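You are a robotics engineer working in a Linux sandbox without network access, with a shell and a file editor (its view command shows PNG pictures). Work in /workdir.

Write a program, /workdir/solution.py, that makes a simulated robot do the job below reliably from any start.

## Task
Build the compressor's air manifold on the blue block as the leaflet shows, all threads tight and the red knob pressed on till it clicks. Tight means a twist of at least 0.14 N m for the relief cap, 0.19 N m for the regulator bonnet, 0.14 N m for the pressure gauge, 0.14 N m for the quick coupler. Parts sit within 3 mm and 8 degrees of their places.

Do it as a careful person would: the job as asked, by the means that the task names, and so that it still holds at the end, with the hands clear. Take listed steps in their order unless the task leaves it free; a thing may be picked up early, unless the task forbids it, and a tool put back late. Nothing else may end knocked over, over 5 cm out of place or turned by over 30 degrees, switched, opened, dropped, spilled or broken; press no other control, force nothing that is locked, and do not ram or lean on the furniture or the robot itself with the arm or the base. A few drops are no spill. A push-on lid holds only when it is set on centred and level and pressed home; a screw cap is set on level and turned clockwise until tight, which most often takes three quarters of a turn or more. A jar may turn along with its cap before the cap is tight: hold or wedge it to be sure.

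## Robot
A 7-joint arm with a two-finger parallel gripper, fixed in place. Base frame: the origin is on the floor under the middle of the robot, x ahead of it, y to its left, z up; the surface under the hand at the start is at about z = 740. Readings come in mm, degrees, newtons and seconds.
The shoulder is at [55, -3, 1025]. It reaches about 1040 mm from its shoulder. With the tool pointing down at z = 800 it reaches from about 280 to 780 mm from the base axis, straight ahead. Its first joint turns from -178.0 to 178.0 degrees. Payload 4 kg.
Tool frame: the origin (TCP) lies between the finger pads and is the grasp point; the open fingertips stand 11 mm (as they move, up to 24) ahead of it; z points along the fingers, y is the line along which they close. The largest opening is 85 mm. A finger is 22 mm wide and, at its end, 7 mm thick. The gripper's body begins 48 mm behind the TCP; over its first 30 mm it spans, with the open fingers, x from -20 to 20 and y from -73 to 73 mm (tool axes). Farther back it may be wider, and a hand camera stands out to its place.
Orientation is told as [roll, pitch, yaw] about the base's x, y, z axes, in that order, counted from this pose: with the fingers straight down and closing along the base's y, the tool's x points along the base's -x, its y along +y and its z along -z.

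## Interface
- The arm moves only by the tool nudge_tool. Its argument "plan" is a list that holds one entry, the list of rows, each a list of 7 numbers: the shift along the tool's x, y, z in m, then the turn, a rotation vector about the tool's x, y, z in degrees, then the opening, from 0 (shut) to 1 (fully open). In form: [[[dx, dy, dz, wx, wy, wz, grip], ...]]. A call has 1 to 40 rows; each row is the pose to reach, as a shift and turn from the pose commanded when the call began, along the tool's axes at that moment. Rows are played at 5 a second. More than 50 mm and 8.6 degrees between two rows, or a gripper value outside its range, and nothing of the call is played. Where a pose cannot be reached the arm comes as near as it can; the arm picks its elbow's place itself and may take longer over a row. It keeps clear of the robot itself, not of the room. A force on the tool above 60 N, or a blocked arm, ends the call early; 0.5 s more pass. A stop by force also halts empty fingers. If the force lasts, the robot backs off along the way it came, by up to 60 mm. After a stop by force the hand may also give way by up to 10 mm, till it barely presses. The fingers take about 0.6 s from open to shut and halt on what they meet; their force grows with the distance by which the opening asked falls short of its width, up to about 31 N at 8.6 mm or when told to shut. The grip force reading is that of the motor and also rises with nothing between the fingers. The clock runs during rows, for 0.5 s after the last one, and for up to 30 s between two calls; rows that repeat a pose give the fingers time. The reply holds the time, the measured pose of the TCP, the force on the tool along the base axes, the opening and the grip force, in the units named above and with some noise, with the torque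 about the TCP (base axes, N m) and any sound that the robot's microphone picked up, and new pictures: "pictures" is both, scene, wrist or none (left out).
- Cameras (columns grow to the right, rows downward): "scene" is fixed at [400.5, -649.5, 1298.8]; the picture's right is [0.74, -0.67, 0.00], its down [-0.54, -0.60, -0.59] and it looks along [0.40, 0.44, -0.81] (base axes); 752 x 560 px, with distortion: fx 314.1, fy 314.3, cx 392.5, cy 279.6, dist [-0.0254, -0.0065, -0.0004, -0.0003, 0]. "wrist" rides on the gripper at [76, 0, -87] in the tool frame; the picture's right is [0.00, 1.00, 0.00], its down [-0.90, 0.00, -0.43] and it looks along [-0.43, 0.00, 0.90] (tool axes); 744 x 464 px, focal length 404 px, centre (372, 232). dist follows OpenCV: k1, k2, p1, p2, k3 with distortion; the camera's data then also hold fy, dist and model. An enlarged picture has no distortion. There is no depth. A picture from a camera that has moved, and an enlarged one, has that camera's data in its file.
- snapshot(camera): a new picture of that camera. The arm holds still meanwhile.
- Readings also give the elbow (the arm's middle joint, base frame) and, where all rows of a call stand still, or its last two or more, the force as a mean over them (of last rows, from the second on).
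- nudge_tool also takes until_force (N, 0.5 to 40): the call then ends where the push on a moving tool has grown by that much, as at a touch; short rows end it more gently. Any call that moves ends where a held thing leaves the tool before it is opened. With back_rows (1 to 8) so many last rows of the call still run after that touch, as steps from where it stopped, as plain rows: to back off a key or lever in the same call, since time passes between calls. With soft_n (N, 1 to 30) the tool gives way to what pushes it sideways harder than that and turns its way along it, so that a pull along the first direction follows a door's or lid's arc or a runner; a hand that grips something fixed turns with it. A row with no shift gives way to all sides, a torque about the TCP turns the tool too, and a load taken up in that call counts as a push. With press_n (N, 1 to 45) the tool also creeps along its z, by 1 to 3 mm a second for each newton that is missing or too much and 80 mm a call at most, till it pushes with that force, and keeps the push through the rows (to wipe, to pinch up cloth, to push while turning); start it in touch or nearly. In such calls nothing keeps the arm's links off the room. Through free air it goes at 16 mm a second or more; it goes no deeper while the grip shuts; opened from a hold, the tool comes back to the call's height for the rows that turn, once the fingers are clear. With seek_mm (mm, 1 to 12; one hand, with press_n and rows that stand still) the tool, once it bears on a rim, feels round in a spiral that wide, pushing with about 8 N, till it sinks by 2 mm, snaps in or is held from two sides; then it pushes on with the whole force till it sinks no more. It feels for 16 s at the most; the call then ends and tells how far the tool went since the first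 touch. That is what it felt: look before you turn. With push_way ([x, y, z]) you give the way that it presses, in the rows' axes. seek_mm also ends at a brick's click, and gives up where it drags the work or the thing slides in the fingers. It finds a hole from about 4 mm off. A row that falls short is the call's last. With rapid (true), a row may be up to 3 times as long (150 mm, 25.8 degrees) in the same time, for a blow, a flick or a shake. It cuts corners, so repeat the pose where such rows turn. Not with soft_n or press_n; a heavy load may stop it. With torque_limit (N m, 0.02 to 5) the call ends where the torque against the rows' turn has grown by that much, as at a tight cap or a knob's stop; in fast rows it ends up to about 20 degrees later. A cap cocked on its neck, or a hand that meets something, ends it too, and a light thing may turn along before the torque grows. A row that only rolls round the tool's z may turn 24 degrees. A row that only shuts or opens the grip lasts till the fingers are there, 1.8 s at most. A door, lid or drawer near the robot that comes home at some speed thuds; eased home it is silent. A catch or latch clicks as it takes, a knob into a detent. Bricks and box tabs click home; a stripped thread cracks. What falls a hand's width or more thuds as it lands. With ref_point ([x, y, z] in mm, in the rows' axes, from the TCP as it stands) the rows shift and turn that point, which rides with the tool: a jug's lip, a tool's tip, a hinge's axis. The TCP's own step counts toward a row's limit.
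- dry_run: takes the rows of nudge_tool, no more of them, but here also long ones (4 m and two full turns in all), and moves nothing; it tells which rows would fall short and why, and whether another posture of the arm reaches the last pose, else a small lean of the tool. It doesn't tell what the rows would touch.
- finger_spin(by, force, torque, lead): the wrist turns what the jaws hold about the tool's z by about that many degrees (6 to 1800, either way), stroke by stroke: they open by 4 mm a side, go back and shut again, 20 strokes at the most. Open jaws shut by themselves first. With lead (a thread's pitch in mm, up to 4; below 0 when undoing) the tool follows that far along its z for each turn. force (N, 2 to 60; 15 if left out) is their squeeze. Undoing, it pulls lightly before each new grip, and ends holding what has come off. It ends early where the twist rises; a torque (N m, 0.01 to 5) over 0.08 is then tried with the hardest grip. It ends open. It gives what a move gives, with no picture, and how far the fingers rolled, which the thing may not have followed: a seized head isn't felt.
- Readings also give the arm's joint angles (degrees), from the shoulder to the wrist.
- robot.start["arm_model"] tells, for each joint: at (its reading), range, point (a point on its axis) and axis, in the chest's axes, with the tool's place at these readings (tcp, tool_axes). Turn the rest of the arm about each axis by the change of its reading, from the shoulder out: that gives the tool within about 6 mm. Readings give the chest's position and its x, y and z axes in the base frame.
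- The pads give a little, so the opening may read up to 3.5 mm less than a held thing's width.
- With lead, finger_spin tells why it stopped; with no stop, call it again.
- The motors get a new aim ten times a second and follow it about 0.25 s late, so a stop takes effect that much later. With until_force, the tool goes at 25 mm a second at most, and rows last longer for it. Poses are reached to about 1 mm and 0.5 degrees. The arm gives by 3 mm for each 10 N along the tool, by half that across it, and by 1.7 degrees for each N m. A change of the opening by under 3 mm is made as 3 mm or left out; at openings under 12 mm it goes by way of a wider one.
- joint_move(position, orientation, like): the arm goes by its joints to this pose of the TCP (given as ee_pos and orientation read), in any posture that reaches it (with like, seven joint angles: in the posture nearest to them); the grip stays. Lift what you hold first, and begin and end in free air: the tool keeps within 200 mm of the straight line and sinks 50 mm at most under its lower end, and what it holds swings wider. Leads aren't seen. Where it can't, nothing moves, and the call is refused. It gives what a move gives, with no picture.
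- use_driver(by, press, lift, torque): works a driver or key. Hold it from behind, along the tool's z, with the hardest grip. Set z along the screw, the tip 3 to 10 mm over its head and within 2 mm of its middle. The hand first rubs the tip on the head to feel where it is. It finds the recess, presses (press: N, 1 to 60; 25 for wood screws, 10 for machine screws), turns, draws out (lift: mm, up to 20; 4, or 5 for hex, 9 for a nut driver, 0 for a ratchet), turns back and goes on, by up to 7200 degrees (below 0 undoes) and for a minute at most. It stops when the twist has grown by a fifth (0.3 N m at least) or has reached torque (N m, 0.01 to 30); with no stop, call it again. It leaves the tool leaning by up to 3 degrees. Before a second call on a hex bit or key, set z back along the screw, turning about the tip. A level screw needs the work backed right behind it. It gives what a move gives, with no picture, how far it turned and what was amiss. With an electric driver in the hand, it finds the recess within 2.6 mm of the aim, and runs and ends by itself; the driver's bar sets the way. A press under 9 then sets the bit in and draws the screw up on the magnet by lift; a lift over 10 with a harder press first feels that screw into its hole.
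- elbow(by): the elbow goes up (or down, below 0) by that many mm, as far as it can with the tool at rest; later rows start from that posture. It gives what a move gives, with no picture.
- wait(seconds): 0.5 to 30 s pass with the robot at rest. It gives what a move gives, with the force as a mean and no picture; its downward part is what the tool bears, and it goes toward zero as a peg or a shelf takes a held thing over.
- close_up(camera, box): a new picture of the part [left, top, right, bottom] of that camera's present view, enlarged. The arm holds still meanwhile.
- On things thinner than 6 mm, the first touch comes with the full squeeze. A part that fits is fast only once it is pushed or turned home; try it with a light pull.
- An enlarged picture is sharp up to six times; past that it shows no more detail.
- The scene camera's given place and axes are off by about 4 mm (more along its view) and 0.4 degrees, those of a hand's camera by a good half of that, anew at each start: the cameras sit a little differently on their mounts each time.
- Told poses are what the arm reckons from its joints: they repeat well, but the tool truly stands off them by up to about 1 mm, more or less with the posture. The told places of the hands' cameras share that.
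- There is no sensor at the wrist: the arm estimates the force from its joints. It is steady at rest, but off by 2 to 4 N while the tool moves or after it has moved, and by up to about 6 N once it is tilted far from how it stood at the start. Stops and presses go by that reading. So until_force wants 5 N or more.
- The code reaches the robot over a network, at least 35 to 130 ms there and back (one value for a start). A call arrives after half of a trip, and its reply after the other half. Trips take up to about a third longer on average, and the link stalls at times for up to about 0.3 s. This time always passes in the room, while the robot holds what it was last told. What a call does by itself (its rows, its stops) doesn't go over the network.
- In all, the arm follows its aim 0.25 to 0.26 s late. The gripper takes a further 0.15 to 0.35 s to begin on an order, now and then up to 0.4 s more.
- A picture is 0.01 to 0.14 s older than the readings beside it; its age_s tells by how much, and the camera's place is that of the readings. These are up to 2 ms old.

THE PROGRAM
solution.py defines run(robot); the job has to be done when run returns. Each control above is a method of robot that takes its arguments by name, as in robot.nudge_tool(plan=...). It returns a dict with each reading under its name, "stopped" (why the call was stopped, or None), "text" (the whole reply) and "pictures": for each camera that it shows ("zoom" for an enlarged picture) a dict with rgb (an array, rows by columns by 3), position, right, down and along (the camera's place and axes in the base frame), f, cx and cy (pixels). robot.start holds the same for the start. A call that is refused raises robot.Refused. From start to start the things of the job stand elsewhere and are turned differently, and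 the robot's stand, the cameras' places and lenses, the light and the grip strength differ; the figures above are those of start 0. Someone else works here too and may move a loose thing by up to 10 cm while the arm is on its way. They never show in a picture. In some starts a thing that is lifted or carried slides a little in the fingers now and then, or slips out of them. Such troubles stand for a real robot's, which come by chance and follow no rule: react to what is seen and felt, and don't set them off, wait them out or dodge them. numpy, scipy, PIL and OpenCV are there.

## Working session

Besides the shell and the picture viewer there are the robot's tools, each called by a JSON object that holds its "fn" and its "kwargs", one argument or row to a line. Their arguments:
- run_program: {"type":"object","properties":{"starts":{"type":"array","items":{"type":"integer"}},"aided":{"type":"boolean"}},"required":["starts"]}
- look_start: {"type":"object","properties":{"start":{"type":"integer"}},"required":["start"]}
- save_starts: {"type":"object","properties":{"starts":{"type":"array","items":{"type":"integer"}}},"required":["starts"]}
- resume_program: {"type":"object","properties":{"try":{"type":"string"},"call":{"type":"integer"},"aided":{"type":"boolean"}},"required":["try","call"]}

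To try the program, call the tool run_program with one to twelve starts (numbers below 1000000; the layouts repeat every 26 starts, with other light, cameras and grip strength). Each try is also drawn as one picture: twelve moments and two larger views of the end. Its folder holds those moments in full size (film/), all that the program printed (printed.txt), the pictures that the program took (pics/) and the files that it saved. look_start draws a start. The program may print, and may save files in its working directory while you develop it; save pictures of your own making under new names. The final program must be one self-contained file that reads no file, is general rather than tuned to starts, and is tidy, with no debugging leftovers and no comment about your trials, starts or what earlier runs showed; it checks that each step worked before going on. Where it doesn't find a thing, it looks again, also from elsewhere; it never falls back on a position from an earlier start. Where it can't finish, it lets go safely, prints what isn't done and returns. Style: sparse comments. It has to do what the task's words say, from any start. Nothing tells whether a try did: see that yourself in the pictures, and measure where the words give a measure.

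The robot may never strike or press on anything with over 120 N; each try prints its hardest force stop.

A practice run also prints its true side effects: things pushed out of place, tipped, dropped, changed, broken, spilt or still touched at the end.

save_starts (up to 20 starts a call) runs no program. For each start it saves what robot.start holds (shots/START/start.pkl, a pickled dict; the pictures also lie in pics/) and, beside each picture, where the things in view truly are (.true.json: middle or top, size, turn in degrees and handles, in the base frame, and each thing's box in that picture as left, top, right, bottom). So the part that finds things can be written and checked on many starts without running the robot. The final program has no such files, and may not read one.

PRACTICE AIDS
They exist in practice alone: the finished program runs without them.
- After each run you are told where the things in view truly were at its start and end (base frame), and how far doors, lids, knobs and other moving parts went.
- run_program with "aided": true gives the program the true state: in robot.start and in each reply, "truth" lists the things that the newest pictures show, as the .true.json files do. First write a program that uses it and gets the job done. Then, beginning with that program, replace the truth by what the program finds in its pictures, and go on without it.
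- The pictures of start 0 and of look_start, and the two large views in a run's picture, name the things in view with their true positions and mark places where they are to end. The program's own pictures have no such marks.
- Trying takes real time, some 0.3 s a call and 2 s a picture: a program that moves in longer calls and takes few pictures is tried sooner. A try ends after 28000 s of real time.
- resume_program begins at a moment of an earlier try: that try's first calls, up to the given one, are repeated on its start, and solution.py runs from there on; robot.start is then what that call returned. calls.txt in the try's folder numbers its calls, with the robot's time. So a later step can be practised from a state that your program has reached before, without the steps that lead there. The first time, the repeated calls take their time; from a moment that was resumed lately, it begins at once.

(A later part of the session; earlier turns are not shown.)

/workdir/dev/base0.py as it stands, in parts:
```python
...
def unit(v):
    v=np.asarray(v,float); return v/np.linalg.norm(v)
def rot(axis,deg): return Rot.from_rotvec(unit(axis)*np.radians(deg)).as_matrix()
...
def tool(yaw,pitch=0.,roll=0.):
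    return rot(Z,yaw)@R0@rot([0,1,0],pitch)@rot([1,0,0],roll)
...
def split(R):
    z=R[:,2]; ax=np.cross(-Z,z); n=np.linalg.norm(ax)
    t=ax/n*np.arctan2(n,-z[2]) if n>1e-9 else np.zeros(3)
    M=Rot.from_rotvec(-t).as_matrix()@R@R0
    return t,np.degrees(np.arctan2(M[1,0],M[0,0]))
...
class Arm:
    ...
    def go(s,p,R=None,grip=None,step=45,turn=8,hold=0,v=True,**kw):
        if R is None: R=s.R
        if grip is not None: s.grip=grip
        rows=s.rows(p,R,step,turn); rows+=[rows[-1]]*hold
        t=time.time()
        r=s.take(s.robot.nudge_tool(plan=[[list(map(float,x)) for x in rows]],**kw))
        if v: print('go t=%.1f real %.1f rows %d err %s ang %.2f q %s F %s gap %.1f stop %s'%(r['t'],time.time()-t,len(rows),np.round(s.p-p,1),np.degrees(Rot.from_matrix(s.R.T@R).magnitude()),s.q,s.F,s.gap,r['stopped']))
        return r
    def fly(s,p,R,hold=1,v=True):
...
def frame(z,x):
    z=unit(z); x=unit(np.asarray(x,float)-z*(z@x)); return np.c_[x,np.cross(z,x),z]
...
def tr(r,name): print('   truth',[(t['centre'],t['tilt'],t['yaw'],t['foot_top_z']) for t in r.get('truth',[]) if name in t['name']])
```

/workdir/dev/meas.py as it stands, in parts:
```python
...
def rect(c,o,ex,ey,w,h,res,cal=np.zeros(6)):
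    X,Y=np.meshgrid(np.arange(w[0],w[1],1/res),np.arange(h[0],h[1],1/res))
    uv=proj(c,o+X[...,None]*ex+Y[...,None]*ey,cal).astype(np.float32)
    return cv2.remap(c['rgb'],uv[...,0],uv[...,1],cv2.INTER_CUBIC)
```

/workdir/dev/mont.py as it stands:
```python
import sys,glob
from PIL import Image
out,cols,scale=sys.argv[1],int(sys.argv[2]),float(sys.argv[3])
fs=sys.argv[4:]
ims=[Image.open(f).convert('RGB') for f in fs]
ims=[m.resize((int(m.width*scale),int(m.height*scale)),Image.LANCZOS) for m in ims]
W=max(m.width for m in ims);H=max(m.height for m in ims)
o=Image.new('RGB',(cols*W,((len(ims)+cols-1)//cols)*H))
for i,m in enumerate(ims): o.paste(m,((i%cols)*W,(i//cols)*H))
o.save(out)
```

{"fn": "run_program", "kwargs": {
  "starts": [0],
  "aided": true
}}

```text
start 0: the program ran to its end; ended at 134 s after 34 calls; force stops 0; side effects: none; picture: runs/007_start0/film.png
truly, at the start (base frame, mm): relief poppet middle [521.0, -45.0, 746.0], turned -92.0 degrees; small spring middle [719.0, 103.0, 776.0], turned -160.0 degrees; valve pin middle [861.0, 155.0, 755.0], turned -132.0 degrees; regulator piston middle [789.0, 153.0, 756.0], turned -33.0 degrees; large spring middle [725.0, 1.0, 780.0], turned 176.0 degrees; relief cap middle [591.0, 87.0, 753.0], turned -44.0 degrees; regulator bonnet middle [734.0, -137.0, 763.0], turned -162.0 degrees; regulator knob middle [654.0, -145.0, 752.0], turned 52.0 degrees; pressure gauge middle [596.0, -336.0, 760.0], turned 133.0 degrees; quick coupler middle [687.0, -451.0, 752.0], turned -28.0 degrees; quick coupler middle [537.0, -471.0, 752.0], turned 113.0 degrees
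truly, at the end (base frame, mm): relief poppet middle [521.0, -45.0, 746.0], turned -92.0 degrees; small spring middle [719.0, 103.0, 776.0], turned -160.0 degrees; valve pin middle [861.0, 155.0, 755.0], turned -132.0 degrees; regulator piston middle [789.0, 153.0, 756.0], turned -33.0 degrees; large spring middle [725.0, 1.0, 780.0], turned 176.0 degrees; relief cap middle [591.0, 87.0, 753.0], turned -44.0 degrees; regulator bonnet middle [734.0, -137.0, 763.0], turned -162.0 degrees; regulator knob middle [654.0, -145.0, 752.0], turned 52.0 degrees; pressure gauge middle [605.0, -150.0, 788.0], turned 132.0 degrees; quick coupler middle [687.0, -451.0, 752.0], turned -28.0 degrees; quick coupler middle [537.0, -471.0, 752.0], turned 113.0 degrees; manifold leaflet middle [911.0, -109.0, 873.0], turned -91.0 degrees
  0.1] gap 41.9 stop None
go t=40.4 real 3.1 rows 3 err [ 1.3 -0.4  0.2] ang 0.17 q [-33.1  52.2 -34.3  77.   30.8  60.   -6.2] F [ 1.9 -1.8 -0.8] gap 41.9 stop None
   truth [([605.0, -150.0, 802.0], 0, 133.0, [782.0, 822.0])]
go t=42.9 real 5.0 rows 12 err [ 1.1 -0.6 11.3] ang 0.14 q [-32.9  52.9 -33.6  77.7  31.2  58.5  -6.5] F [1.1 0.6 0.1] gap 41.9 stop stopped in row 10: the force on the tool changed by as much as was asked; the commanded pose now lies on the row's line, as far along as the tool got
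touch | t: 42.9 ; ee_pos: [605.1, -150.4, 811.3] ; orientation: [0.0, 0.1, 179.9] ; contact_force: [1.1, 0.6, 0.1] ; ft_torque: [-0.22, 0.07, -0.01] ; finger_gap: 41.9 ; grasp_force: 30.7  | {'stopped': "stopped in row 10: the force on the tool changed by as much as was asked; the commanded pose now lies on the row's line, as far along as the tool got", "joints allow a turn about the tool's z of": [230.0, -200.0], 'stopped in row 10': "the force on the tool changed by as much as was asked; the commanded pose now lies on the row's line, as far along as the tool got"}
   truth [([605.0, -150.0, 791.0], 0, 133.0, [771.0, 811.0])]
spin | t: 66.4 ; ee_pos: [604.6, -150.9, 811.2] ; orientation: [0.3, -0.1, 0.1] ; contact_force: [0.7, -4.1, -2.7] ; mean force: [0.78, -3.55, -2.48] ; ft_torque: [0.52, 0.05, 0.02] ; finger_gap: 61.6 ; grasp_force: 0.0  | {'stopped': None, 'mean force': [0.78, -3.55, -2.48], 'fingers rolled': 360.0, 'strokes': 3}
   truth [([605.0, -150.0, 790.0], 0, 133.0, [770.0, 810.0])]
spin | t: 99.6 ; ee_pos: [605.3, -150.8, 810.9] ; orientation: [-0.2, -0.3, -0.5] ; contact_force: [-0.6, -1.2, -1.7] ; mean force: [-0.56, -1.23, -1.69] ; ft_torque: [-0.01, -0.11, -0.03] ; finger_gap: 61.6 ; grasp_force: 0.1  | {'stopped': None, 'mean force': [-0.56, -1.23, -1.69], 'fingers rolled': 360.0, 'strokes': 3}
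   truth [([605.0, -150.0, 789.0], 0, 132.0, [769.0, 809.0])]
spin | t: 132.9 ; ee_pos: [605.3, -150.7, 811.0] ; orientation: [-0.4, 0.1, -0.4] ; contact_force: [0.9, -2.3, -2.3] ; mean force: [0.85, -2.35, -2.38] ; ft_torque: [0.37, 0.04, 0.07] ; finger_gap: 61.6 ; grasp_force: 0.0  | {'stopped': None, 'mean force': [0.85, -2.35, -2.38], 'fingers rolled': 360.0, 'strokes': 3}
   truth [([605.0, -150.0, 788.0], 0, 132.0, [768.0, 808.0])]
go t=133.9 real 3.2 rows 2 err [-1.1 -0.6 -0.2] ang 0.14 q [   6.8   47.    43.8   75.   -32.2   70.3 -142. ] F [ 2.2 -2.9  0.6] gap 58.3 stop None
   truth [([605.0, -150.0, 788.0], 0, 132.0, [768.0, 808.0])]
```

```bash
cd /workdir; grep -v '^go' runs/007_start0/printed.txt | cut -c1-220 | head -12; grep '^go' runs/007_start0/printed.txt | cut -c1-150 | tail -9; cat runs/007_start0/calls.txt | tail -18 | cut -c1-150; ls runs/007_start0/pics/*.png | xargs -n1 basename | tr '\n' ' '
```

```text
fly t=4.0 err [ 0.8 -0.1 -0.2] ang 0.28 q [-53.9  40.2 -26.5  92.2  21.3  53.  -30.3] F [ 1.3  1.2 -0.3] gap 85.1 stop None
touch | t: 9.5 ; ee_pos: [450.1, -301.0, 750.2] ; orientation: [0.1, 0.0, 129.9] ; contact_force: [-0.4, -0.7, -0.4] ; ft_torque: [0.06, -0.16, 0.04] ; finger_gap: 85.1 ; grasp_force: 0.6  | {'stopped': "stopped in row 1
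wait | t: 10.5 ; ee_pos: [450.2, -301.0, 750.3] ; orientation: [0.1, 0.0, 129.9] ; contact_force: [-0.4, -0.7, -0.7] ; mean force: [-0.38, -0.7, -0.68] ; ft_torque: [0.04, -0.16, 0.04] ; finger_gap: 85.1 ; grasp_force: 0
touch | t: 15.5 ; ee_pos: [449.4, -299.9, 760.1] ; orientation: [0.1, -0.2, 130.0] ; contact_force: [0.2, -2.4, 1.1] ; ft_torque: [0.3, -0.11, 0.07] ; finger_gap: 51.1 ; grasp_force: 0.3  | {'stopped': "stopped in row 11
wait | t: 16.5 ; ee_pos: [450.1, -300.5, 760.3] ; orientation: [0.1, -0.2, 130.0] ; contact_force: [0.9, -3.3, 0.2] ; mean force: [0.66, -3.04, 0.32] ; ft_torque: [0.44, 0.1, 0.09] ; finger_gap: 51.1 ; grasp_force: 0.1  
touch | t: 21.1 ; ee_pos: [450.4, -300.1, 763.4] ; orientation: [0.1, -0.2, 130.0] ; contact_force: [-0.6, -0.8, 0.3] ; ft_torque: [0.13, -0.05, 0.0] ; finger_gap: 25.2 ; grasp_force: 0.0  | {'stopped': "stopped in row 9
wait | t: 22.1 ; ee_pos: [449.8, -301.1, 763.4] ; orientation: [0.1, -0.2, 130.0] ; contact_force: [0.4, -2.0, 0.0] ; mean force: [0.21, -1.48, -0.11] ; ft_torque: [0.29, 0.07, -0.04] ; finger_gap: 25.2 ; grasp_force: 0.
touch | t: 27.0 ; ee_pos: [449.9, -300.7, 763.4] ; orientation: [-0.2, 0.0, 130.1] ; contact_force: [-0.5, -1.5, 0.2] ; ft_torque: [0.22, -0.25, 0.04] ; finger_gap: 0.0 ; grasp_force: 23.0  | {'stopped': "stopped in row 
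wait | t: 28.1 ; ee_pos: [449.9, -300.7, 763.4] ; orientation: [-0.2, 0.0, 130.1] ; contact_force: [-0.6, -1.4, -0.3] ; mean force: [-0.49, -1.47, -0.26] ; ft_torque: [0.21, -0.27, 0.05] ; finger_gap: 0.0 ; grasp_force: 
fly t=32.4 err [-0.6 -0.4 -1.2] ang 0.51 q [-45.1  56.1 -35.7  51.8  29.5  79.9  17. ] F [ 0.5 -1.8  0.3] gap 59.6 stop None
close | t: 36.1 ; ee_pos: [596.1, -336.3, 780.4] ; orientation: [0.2, -0.1, 180.0] ; contact_force: [-0.3, -2.2, -0.8] ; ft_torque: [0.18, -0.06, -0.05] ; finger_gap: 41.9 ; grasp_force: 31.3  | {'stopped': None, "joints
fly t=39.2 err [-1.4 -0.2  0.2] ang 0.10 q [-33.4  48.3 -35.1  74.8  28.   65.4  -4.2] F [ 1.2 -1.   0.1] gap 41.9 stop None
go t=28.8 real 1.4 rows 1 err [ 0.7  0.5 -0.3] ang 0.25 q [-51.5  46.6 -22.3  96.   24.1  42.  -32.3] F [-0.2 -0.1 -0.1] gap 0.0 stop None
go t=30.0 real 1.0 rows 3 err [1.  0.2 0.7] ang 0.22 q [-54.3  35.9 -27.2  88.9  18.3  59.7 -27.7] F [-0.5  0.  -2.4] gap 59.2 stop None
go t=33.7 real 1.9 rows 4 err [ 0.5  0.2 -0.2] ang 0.22 q [-45.2  61.5 -32.7  59.2  31.2  67.2  14.9] F [ 0.9 -1.2 -0.1] gap 59.6 stop None
go t=34.9 real 1.3 rows 3 err [ 0.1 -0.3  0.4] ang 0.36 q [-46.   63.1 -33.7  60.1  32.7  65.1  14.2] F [ 0.5 -1.  -1.9] gap 59.6 stop None
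go t=36.1 real 1.3 rows 1 err [0. 0. 0.] ang 0.22 q [-45.6  63.1 -33.3  60.   32.9  65.2  13.9] F [-0.3 -2.2 -0.8] gap 41.9 stop None
go t=37.3 real 3.2 rows 3 err [-0.1  0.4  0. ] ang 0.22 q [-45.2  56.9 -34.3  55.2  29.5  75.1  16.6] F [ 0.2 -1.1 -1.4] gap 41.9 stop None
go t=40.4 real 3.1 rows 3 err [ 1.3 -0.4  0.2] ang 0.17 q [-33.1  52.2 -34.3  77.   30.8  60.   -6.2] F [ 1.9 -1.8 -0.8] gap 41.9 stop None
go t=42.9 real 5.0 rows 12 err [ 1.1 -0.6 11.3] ang 0.14 q [-32.9  52.9 -33.6  77.7  31.2  58.5  -6.5] F [1.1 0.6 0.1] gap 41.9 stop stopped in row 10
go t=133.9 real 3.2 rows 2 err [-1.1 -0.6 -0.2] ang 0.14 q [   6.8   47.    43.8   75.   -32.2   70.3 -142. ] F [ 2.2 -2.9  0.6] gap 58.3 stop None
17 28.8 s nudge_tool
18 30.0 s nudge_tool
19 32.4 s nudge_tool
20 33.7 s nudge_tool
21 34.9 s nudge_tool
22 36.1 s nudge_tool
23 37.3 s nudge_tool
24 39.2 s nudge_tool
25 40.4 s nudge_tool
26 42.9 s nudge_tool
27 43.0 s close_up
28 66.4 s finger_spin
29 66.5 s close_up
30 99.6 s finger_spin
31 99.7 s close_up
32 132.9 s finger_spin
33 132.9 s close_up
34 133.9 s nudge_tool
000_scene.png 000_wrist.png 025_wrist.png 029_scene.png 029_wrist.png 031_scene.png 031_wrist.png 032_scene.png 032_wrist.png 033_zoom.png 036_zoom.png 039_zoom.png 042_zoom.png 043_scene.png 043_wrist.png 
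```

```bash
cd /workdir; p=runs/007_start0/pics; python3 dev/mont.py pics/m.png 2 1 $p/031_wrist.png $p/032_wrist.png $p/033_zoom.png $p/043_wrist.png
```

```text
(no output)
```

View /workdir/pics/m.png

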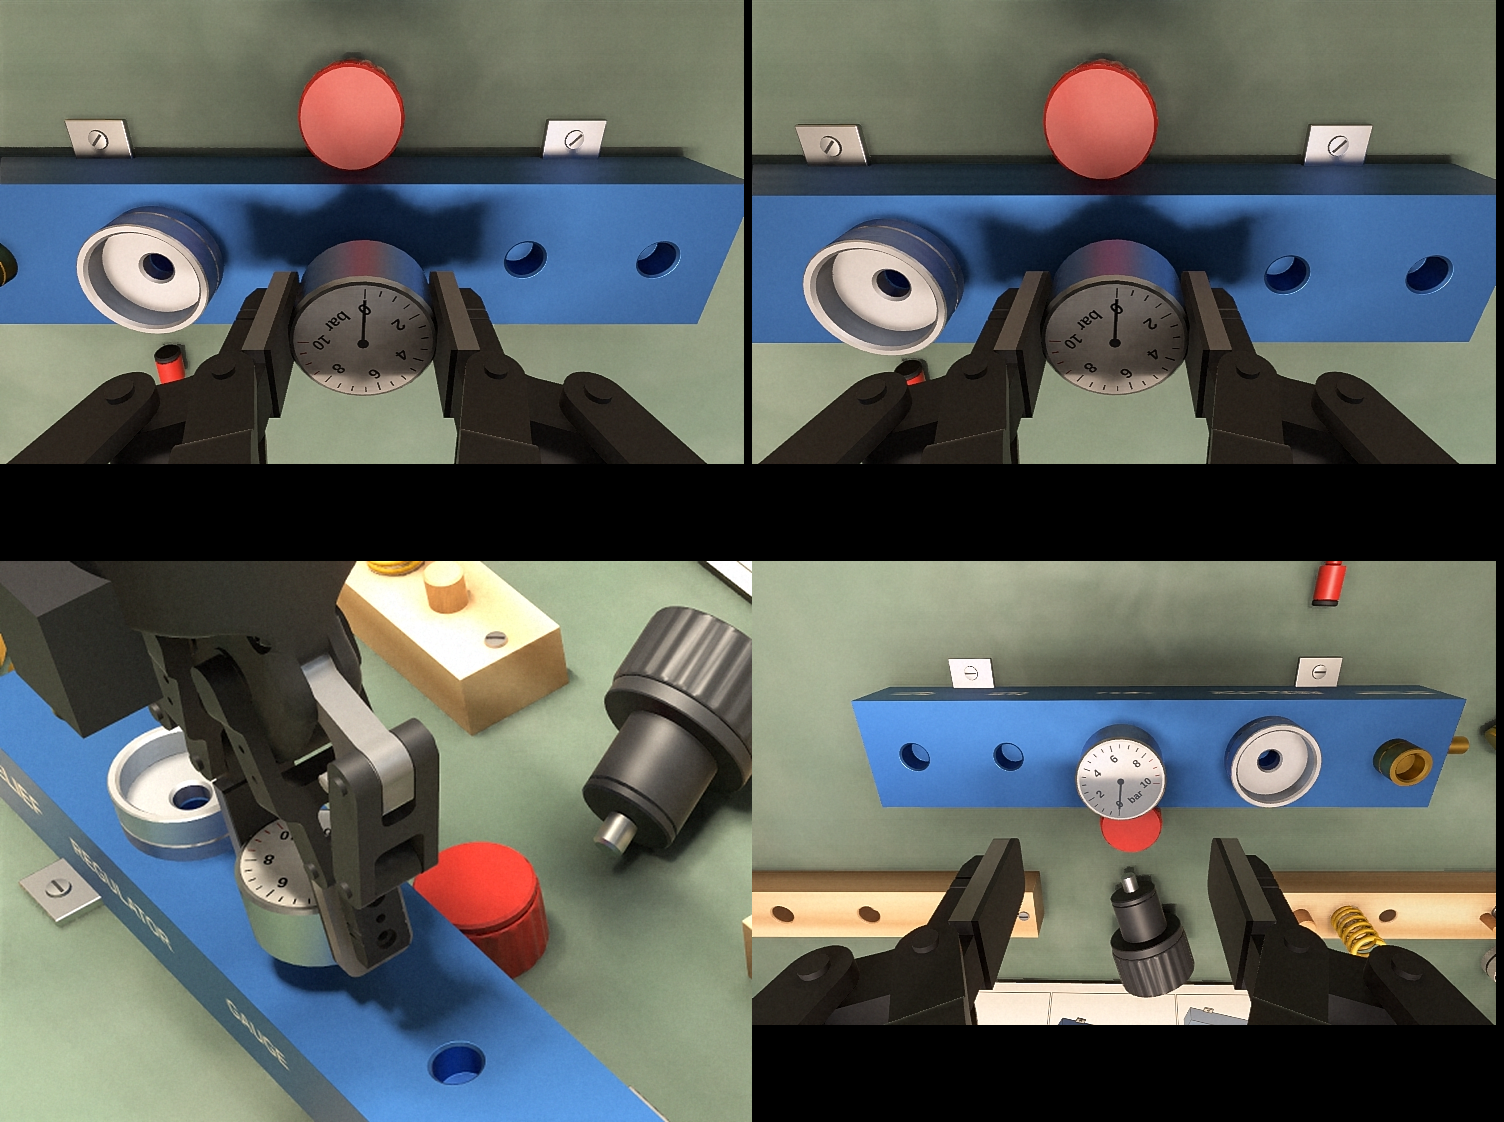

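```bash
cd /workdir; cat dev/base0.py - > solution.py <<'E'
def run(robot):
    a=Arm(robot)
    c=np.array([604.3,-149.8,811])
    a.grip=.62
    a.fly(c+[0,0,0],tool(240))
    for i in range(9):
        t=time.time()
        a.go(c,tool(240),grip=.62,turn=23,v=False)
        a.go(a.p,a.R,grip=.3,v=False); T0=a.T[2]
        r=a.go(a.p,a.R@rot(Z,120),turn=20,torque_limit=.12,v=False); 
        print(i,'t',r['t'],'real %.1f'%(time.time()-t),r['orientation'],T0,a.T,a.F,r['stopped']); tr(r,'gauge')
        if r['stopped']: break
        a.go(a.p,a.R,grip=.62,v=False)
    for i in range(22):
        r=a.go(a.p,a.R@rot(Z,4),hold=2,v=False)
        print(r['orientation'],a.T,a.F,r['stopped'],[k for k in r if 'sound' in k or 'heard' in k], r['text'].split('\n')[-1][:60])
    r=robot.snapshot(camera='wrist');tr(r,'gauge')
E
```

```text
(no output)
```

{"fn": "resume_program", "kwargs": {
  "try": "007_start0",
  "call": 32,
  "aided": true
}}

```text
start 0: the program ran to its end; ended at 183 s after 36 calls; force stops 0; side effects: am gauge is still touched; picture: runs/008_start0/film.png
truly, at the start (base frame, mm): relief poppet middle [521.0, -45.0, 746.0], turned -92.0 degrees; small spring middle [719.0, 103.0, 776.0], turned -160.0 degrees; valve pin middle [861.0, 155.0, 755.0], turned -132.0 degrees; regulator piston middle [789.0, 153.0, 756.0], turned -33.0 degrees; large spring middle [725.0, 1.0, 780.0], turned 176.0 degrees; relief cap middle [591.0, 87.0, 753.0], turned -44.0 degrees; regulator bonnet middle [734.0, -137.0, 763.0], turned -162.0 degrees; regulator knob middle [654.0, -145.0, 752.0], turned 52.0 degrees; pressure gauge middle [596.0, -336.0, 760.0], turned 133.0 degrees; quick coupler middle [687.0, -451.0, 752.0], turned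 -28.0 degrees; quick coupler middle [537.0, -471.0, 752.0], turned 113.0 degrees
truly, at the end (base frame, mm): relief poppet middle [521.0, -45.0, 746.0], turned -92.0 degrees; valve pin middle [861.0, 155.0, 755.0], turned -132.0 degrees; regulator piston middle [789.0, 153.0, 756.0], turned -33.0 degrees; large spring middle [725.0, 1.0, 780.0], turned 176.0 degrees; relief cap middle [591.0, 87.0, 753.0], turned -44.0 degrees; regulator bonnet middle [734.0, -137.0, 763.0], turned -162.0 degrees; regulator knob middle [654.0, -145.0, 752.0], turned 52.0 degrees; pressure gauge middle [605.0, -150.0, 787.0], turned 133.0 degrees; quick coupler middle [687.0, -451.0, 752.0], turned -28.0 degrees; quick coupler middle [537.0, -471.0, 752.0], turned 113.0 degrees; manifold leaflet middle [911.0, -109.0, 873.0], turned -91.0 degrees
2, 0.4, 114.5] [-0.15  0.06  0.58] [ 0.   0.4 -0.1] None [] chest axes: [[1.0, 0.0, 0.0], [0.0, 1.0, 0.0], [0.0, 0.0, 1.
[-0.2, 0.4, 110.4] [0.01 0.34 0.53] [ 0.7 -0.8 -0.7] None [] chest axes: [[1.0, 0.0, 0.0], [0.0, 1.0, 0.0], [0.0, 0.0, 1.
[-0.2, 0.4, 106.0] [ 0.   -0.05  0.39] [-0.8 -0.4 -1.9] None [] chest axes: [[1.0, 0.0, 0.0], [0.0, 1.0, 0.0], [0.0, 0.0, 1.
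[-0.2, 0.3, 101.8] [ 0.25 -0.08  0.29] [-1.1 -2.  -0.6] None [] chest axes: [[1.0, 0.0, 0.0], [0.0, 1.0, 0.0], [0.0, 0.0, 1.
[-0.2, 0.3, 98.3] [-0.19 -0.01  0.72] [-0.8 -0.2 -1.9] None [] chest axes: [[1.0, 0.0, 0.0], [0.0, 1.0, 0.0], [0.0, 0.0, 1.
[-0.2, 0.4, 94.7] [0.25 0.18 0.95] [-0.1 -2.2 -0.6] None [] chest axes: [[1.0, 0.0, 0.0], [0.0, 1.0, 0.0], [0.0, 0.0, 1.
[-0.2, 0.4, 90.6] [0.13 0.15 0.59] [ 0.2 -2.  -1.4] None [] chest axes: [[1.0, 0.0, 0.0], [0.0, 1.0, 0.0], [0.0, 0.0, 1.
[-0.2, 0.4, 86.1] [0.25 0.07 0.49] [ 0.5 -2.3 -0.5] None [] chest axes: [[1.0, 0.0, 0.0], [0.0, 1.0, 0.0], [0.0, 0.0, 1.
[-0.4, 0.2, 82.1] [0.28 0.02 0.37] [-0.2 -1.4  0. ] None [] chest axes: [[1.0, 0.0, 0.0], [0.0, 1.0, 0.0], [0.0, 0.0, 1.
[-0.3, 0.2, 78.2] [ 0.07 -0.04  0.33] [ 0.6 -1.  -2.6] None [] chest axes: [[1.0, 0.0, 0.0], [0.0, 1.0, 0.0], [0.0, 0.0, 1.
[-0.3, 0.3, 74.5] [0.12 0.17 0.55] [ 1.2 -1.7  0.9] None [] chest axes: [[1.0, 0.0, 0.0], [0.0, 1.0, 0.0], [0.0, 0.0, 1.
[-0.3, 0.3, 70.5] [0.06 0.16 0.56] [ 0.4 -0.4 -0.7] None [] chest axes: [[1.0, 0.0, 0.0], [0.0, 1.0, 0.0], [0.0, 0.0, 1.
[-0.3, 0.3, 66.4] [0.19 0.14 0.45] [ 0.2 -2.8 -1.3] None [] chest axes: [[1.0, 0.0, 0.0], [0.0, 1.0, 0.0], [0.0, 0.0, 1.
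[-0.3, 0.0, 62.0] [-0.08  0.04  0.4 ] [ 1.4  0.7 -0.9] None [] chest axes: [[1.0, 0.0, 0.0], [0.0, 1.0, 0.0], [0.0, 0.0, 1.
[-0.3, 0.0, 57.6] [0.18 0.   0.2 ] [-1.3 -2.6 -0.2] None [] chest axes: [[1.0, 0.0, 0.0], [0.0, 1.0, 0.0], [0.0, 0.0, 1.
[-0.2, 0.1, 54.2] [0.   0.15 0.56] [ 2.  -0.4  0.6] None [] chest axes: [[1.0, 0.0, 0.0], [0.0, 1.0, 0.0], [0.0, 0.0, 1.
[-0.2, 0.1, 50.6] [0.3  0.21 0.79] [ 0.  -1.4  0.1] None [] chest axes: [[1.0, 0.0, 0.0], [0.0, 1.0, 0.0], [0.0, 0.0, 1.
[-0.2, 0.1, 46.3] [-0.06 -0.2   0.51] [1.4 1.  0.9] None [] chest axes: [[1.0, 0.0, 0.0], [0.0, 1.0, 0.0], [0.0, 0.0, 1.
[-0.1, 0.0, 42.1] [0.29 0.14 0.38] [ 0.6 -1.7 -0.6] None [] chest axes: [[1.0, 0.0, 0.0], [0.0, 1.0, 0.0], [0.0, 0.0, 1.
[-0.1, 0.0, 38.0] [0.44 0.06 0.28] [ 3.5 -1.6  0.6] None [] chest axes: [[1.0, 0.0, -0.0001], [0.0, 1.0, 0.0], [0.0001, 
   truth [([605.0, -150.0, 787.0], 0, 133.0, [767.0, 807.0])]
```

```bash
cd /workdir; head -14 runs/008_start0/printed.txt | cut -c1-220
```

```text
fly t=140.2 err [0.2 1.1 0.7] ang 0.49 q [-25.8  49.4 -19.3  78.7  17.9  54.5  62.3] F [ 0.7 -0.4 -0.5] gap 52.7 stop None
0 t 144.1 real 5.9 [-0.3, 0.1, 119.9] 0.0 [ 0.38 -0.08  0.11] [ 1.1 -5.  -1. ] None
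   truth [([605.0, -150.0, 787.0], 0, 11.0, [767.0, 807.0])]
1 t 150.5 real 6.5 [-0.1, 0.4, 119.4] 0.05 [0.25 0.3  0.01] [ 3.4 -5.1 -1.7] None
   truth [([605.0, -150.0, 787.0], 0, -109.0, [767.0, 807.0])]
2 t 157.3 real 6.9 [-0.1, 0.3, 124.9] 0.08 [ 0.01 -0.1  -0.35] [-1.1 -0.8 -1.6] stopped in row 6: the torque grew by the amount asked; the commanded pose is now the measured one
   truth [([605.0, -150.0, 787.0], 0, 137.0, [767.0, 807.0])]
[-0.2, 0.3, 121.8] [0.21 0.3  0.27] [ 2.1 -1.4 -3. ] None [] chest axes: [[1.0, 0.0, 0.0], [0.0, 1.0, 0.0], [0.0, 0.0, 1.
[-0.1, 0.4, 118.5] [0.08 0.02 0.72] [-0.2 -1.6 -1.2] None [] chest axes: [[1.0, 0.0, 0.0], [0.0, 1.0, 0.0], [0.0, 0.0, 1.
[-0.2, 0.4, 114.5] [-0.15  0.06  0.58] [ 0.   0.4 -0.1] None [] chest axes: [[1.0, 0.0, 0.0], [0.0, 1.0, 0.0], [0.0, 0.0, 1.
[-0.2, 0.4, 110.4] [0.01 0.34 0.53] [ 0.7 -0.8 -0.7] None [] chest axes: [[1.0, 0.0, 0.0], [0.0, 1.0, 0.0], [0.0, 0.0, 1.
[-0.2, 0.4, 106.0] [ 0.   -0.05  0.39] [-0.8 -0.4 -1.9] None [] chest axes: [[1.0, 0.0, 0.0], [0.0, 1.0, 0.0], [0.0, 0.0, 1.
[-0.2, 0.3, 101.8] [ 0.25 -0.08  0.29] [-1.1 -2.  -0.6] None [] chest axes: [[1.0, 0.0, 0.0], [0.0, 1.0, 0.0], [0.0, 0.0, 1.
[-0.2, 0.3, 98.3] [-0.19 -0.01  0.72] [-0.8 -0.2 -1.9] None [] chest axes: [[1.0, 0.0, 0.0], [0.0, 1.0, 0.0], [0.0, 0.0, 1.
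```

```bash
cd /workdir
cat dev/base0.py - > solution.py <<'E'
def run(robot):
    a=Arm(robot); t0=time.time()
    c=robot.start['pictures']['scene']; log=[]
    p=np.array([480,-120,950.]); mid=p+[0,0,100]
    ray=unit(mid-c['position']); z=unit(-Z+ray*ray[2]); side=np.cross(ray,z)
    for x,gs in((-side,(1,)),(ray,(1,.5,.15))):
        R=frame(z,x)
        for g in gs:
            a.grip=g; a.fly(p,R,hold=6)
            for off,h in((-60,130),(-220,160)):
                d=p+z*off-c['position']; w=d@c['along']
                u=c['cx']+c['f']*(d@c['right'])/w; v=c['cy']+c['f']*(d@c['down'])/w; hh=h*c['f']/w
                r=robot.close_up(camera='scene',box=[int(u-hh),int(max(0,v-hh)),int(u+hh),int(v+hh)])
                log.append((r['pictures']['zoom'],a.p.copy(),a.R.copy(),a.gap))
    pickle.dump(log,open('log.pkl','wb')); print(t0,time.time())
E
```

```text
(no output)
```

{"fn": "run_program", "kwargs": {
  "starts": [9,35,61]
}}

```text
start 9: the program ran to its end; ended at 16 s after 13 calls; force stops 0; side effects: none; picture: runs/009_start9/film.png
truly, at the start (base frame, mm): relief poppet middle [654.0, 40.0, 753.0], turned 167.0 degrees; small spring middle [732.0, 202.0, 776.0], turned -176.0 degrees; valve pin middle [717.0, -28.0, 755.0], turned -153.0 degrees; regulator piston middle [559.0, 204.0, 756.0], turned 108.0 degrees; large spring middle [725.0, 95.0, 780.0], turned -169.0 degrees; relief cap middle [675.0, 240.0, 753.0], turned -56.0 degrees; regulator bonnet middle [520.0, -253.0, 763.0], turned -171.0 degrees; regulator knob middle [762.0, -90.0, 752.0], turned -63.0 degrees; pressure gauge middle [659.0, -405.0, 760.0], turned 126.0 degrees; quick coupler middle [775.0, -311.0, 753.0], turned 31.0 degrees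; quick coupler middle [599.0, -397.0, 752.0], turned -83.0 degrees; manifold leaflet middle [917.0, -91.0, 873.0], turned -91.0 degrees
truly, at the end (base frame, mm): relief poppet middle [654.0, 40.0, 753.0], turned 167.0 degrees; small spring middle [732.0, 202.0, 776.0], turned -176.0 degrees; valve pin middle [717.0, -28.0, 755.0], turned -153.0 degrees; regulator piston middle [559.0, 204.0, 756.0], turned 108.0 degrees; large spring middle [725.0, 95.0, 780.0], turned -169.0 degrees; relief cap middle [675.0, 240.0, 753.0], turned -56.0 degrees; regulator bonnet middle [520.0, -253.0, 763.0], turned -171.0 degrees; regulator knob middle [762.0, -90.0, 752.0], turned -63.0 degrees; pressure gauge middle [659.0, -405.0, 760.0], turned 126.0 degrees; quick coupler middle [775.0, -311.0, 753.0], turned 31.0 degrees; quick coupler middle [599.0, -397.0, 752.0], turned -83.0 degrees; manifold leaflet middle [917.0, -91.0, 873.0], turned -91.0 degrees
fly t=7.2 err [ 0.8 -0.1  0.2] ang 0.20 q [33.6 30.8 48.7 99.8  2.9 57.9  0.6] F [0.7 0.3 0. ] gap 85.2 stop None
fly t=11.5 err [-0.2  0.2  0.3] ang 0.27 q [18.2 25.9 24.6 99.5 16.6 59.6 76.8] F [0.5 0.4 0.4] gap 85.2 stop None
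fly t=13.6 err [-0.1 -0.1 -0.5] ang 0.46 q [18.4 26.3 24.6 99.2 16.9 60.  76.6] F [ 0.1 -0.6  1.7] gap 43.1 stop None
fly t=15.7 err [ 0.  -0.4 -0.2] ang 0.53 q [18.1 25.7 24.5 99.8 16.8 59.1 77. ] F [ 0.1 -0.1  0.3] gap 13.3 stop None
1798132748.1802695 1798132775.2347243

start 35: the program ran to its end; ended at 16 s after 13 calls; force stops 0; side effects: none; picture: runs/009_start35/film.png
truly, at the start (base frame, mm): relief poppet middle [654.0, 40.0, 753.0], turned 167.0 degrees; small spring middle [732.0, 202.0, 776.0], turned -176.0 degrees; valve pin middle [717.0, -28.0, 755.0], turned -153.0 degrees; regulator piston middle [559.0, 204.0, 756.0], turned 108.0 degrees; large spring middle [725.0, 95.0, 780.0], turned -169.0 degrees; relief cap middle [675.0, 240.0, 753.0], turned -56.0 degrees; regulator bonnet middle [520.0, -253.0, 763.0], turned -171.0 degrees; regulator knob middle [762.0, -90.0, 752.0], turned -63.0 degrees; pressure gauge middle [659.0, -405.0, 760.0], turned 126.0 degrees; quick coupler middle [775.0, -311.0, 753.0], turned 31.0 degrees; quick coupler middle [599.0, -397.0, 752.0], turned -83.0 degrees
truly, at the end (base frame, mm): relief poppet middle [654.0, 40.0, 753.0], turned 167.0 degrees; small spring middle [732.0, 202.0, 776.0], turned -176.0 degrees; valve pin middle [717.0, -28.0, 755.0], turned -153.0 degrees; large spring middle [725.0, 95.0, 780.0], turned -169.0 degrees; relief cap middle [675.0, 240.0, 753.0], turned -56.0 degrees; regulator bonnet middle [520.0, -253.0, 763.0], turned -171.0 degrees; regulator knob middle [762.0, -90.0, 752.0], turned -63.0 degrees; pressure gauge middle [659.0, -405.0, 760.0], turned 126.0 degrees; quick coupler middle [775.0, -311.0, 753.0], turned 31.0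 degrees; quick coupler middle [599.0, -397.0, 752.0], turned -83.0 degrees; manifold leaflet middle [917.0, -91.0, 873.0], turned -91.0 degrees
fly t=7.7 err [ 0.4 -0.6  0.1] ang 0.16 q [ 13.1  34.7   1.9  96.3  42.2  75.8 -43.9] F [-2.5  0.7  0.7] gap 85.2 stop None
fly t=11.9 err [-0.4  0.7  0. ] ang 0.23 q [  1.6  36.2 -16.1  96.   49.5  82.4  39. ] F [-2.7  0.5  0.6] gap 85.2 stop None
fly t=14.1 err [-0.3 -0.1  0. ] ang 0.18 q [  1.4  36.2 -16.2  95.9  49.4  82.5  39.4] F [-2.5  0.6  0.4] gap 43.2 stop None
fly t=16.2 err [-0.3 -0.1  0. ] ang 0.18 q [  1.4  36.2 -16.2  95.9  49.4  82.5  39.4] F [-2.5  0.6  0.4] gap 13.3 stop None
1798132749.0339577 1798132775.1989305

start 61: the program ran to its end; ended at 15 s after 13 calls; force stops 0; side effects: none; picture: runs/009_start61/film.png
truly, at the start (base frame, mm): relief poppet middle [654.0, 40.0, 753.0], turned 167.0 degrees; small spring middle [732.0, 202.0, 776.0], turned -176.0 degrees; valve pin middle [717.0, -28.0, 755.0], turned -153.0 degrees; regulator piston middle [559.0, 204.0, 756.0], turned 108.0 degrees; large spring middle [725.0, 95.0, 780.0], turned -169.0 degrees; relief cap middle [675.0, 240.0, 753.0], turned -56.0 degrees; regulator bonnet middle [520.0, -253.0, 763.0], turned -171.0 degrees; regulator knob middle [762.0, -90.0, 752.0], turned -63.0 degrees; pressure gauge middle [659.0, -405.0, 760.0], turned 126.0 degrees; quick coupler middle [775.0, -311.0, 753.0], turned 31.0 degrees; quick coupler middle [599.0, -397.0, 752.0], turned -83.0 degrees; manifold leaflet middle [917.0, -91.0, 873.0], turned -91.0 degrees
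truly, at the end (base frame, mm): valve pin middle [717.0, -28.0, 755.0], turned -153.0 degrees; regulator piston middle [559.0, 204.0, 756.0], turned 108.0 degrees; relief cap middle [675.0, 240.0, 753.0], turned -56.0 degrees; regulator bonnet middle [520.0, -253.0, 763.0], turned -171.0 degrees; regulator knob middle [762.0, -90.0, 752.0], turned -63.0 degrees; pressure gauge middle [659.0, -405.0, 760.0], turned 126.0 degrees; quick coupler middle [775.0, -311.0, 753.0], turned 31.0 degrees; quick coupler middle [599.0, -397.0, 752.0], turned -83.0 degrees; manifold leaflet middle [917.0, -91.0, 873.0], turned -91.0 degrees
fly t=6.5 err [ 1.2 -0.3 -0.7] ang 0.14 q [  7.8  35.9  12.5  83.3  17.8  80.7 -41.4] F [-0.6  2.2  2.9] gap 85.3 stop None
fly t=10.7 err [-1.1  0.3  0.6] ang 0.19 q [-5.1 35.9 -8.9 83.1 27.6 84.4 39.4] F [ 1.   2.1 -0.2] gap 85.3 stop None
fly t=12.8 err [-0.1  0.   0.3] ang 0.34 q [-4.9 36.3 -8.8 82.7 27.8 84.9 39.3] F [1.3 1.  1.6] gap 42.3 stop None
fly t=14.9 err [-0.1 -0.1 -0.7] ang 0.25 q [-5.2 36.1 -8.9 83.  27.6 84.4 39.5] F [1.3 0.2 3. ] gap 12.5 stop None
1798132749.8035002 1798132777.1467566
```

```bash
cd /workdir; cat > dev/m4.py <<'E'
import sys; sys.path.insert(0,'dev')
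from meas import *
L=pickle.load(open('runs/009_start9/log.pkl','rb'))
def panel(e,col,w,h,res,step):
    c,p,R,g=e
    im=rect(c,p,R[:,col],R[:,2],(-w,w),h,res)
    im=(255*(im/255.)**.6).astype(np.uint8).copy()
    for k in range(-w,w+1,step):
        x=int((k+w)*res); im[::4,min(x,im.shape[1]-1)]=(255,0,0); cv2.putText(im,str(k),(x-10,12),0,.35,(255,255,0))
    for k in range(h[0],h[1]+1,step):
        y=int((k-h[0])*res); im[min(y,im.shape[0]-1),::4]=(255,0,0); cv2.putText(im,str(k),(0,y+4),0,.35,(255,255,0))
    return im
A=[panel(L[1],0,140,(-360,-60),1.9,20),panel(L[3],1,140,(-360,-60),1.9,20),panel(L[0],0,120,(-180,40),2.6,20)]
B=[panel(L[i],1,80,(-120,40),3.4,10) for i in(2,4,6)]
def row(P):
    H=max(p.shape[0] for p in P); return np.hstack([np.pad(p,((0,H-p.shape[0]),(0,0),(0,0))) for p in P])
a,b=row(A),row(B);W=max(a.shape[1],b.shape[1])
cv2.imwrite('pics/m.png',np.vstack([np.pad(x,((0,0),(0,W-x.shape[1]),(0,0))) for x in(a,b)])[...,::-1])
E
python3 dev/m4.py
```

```text
(no output)
```

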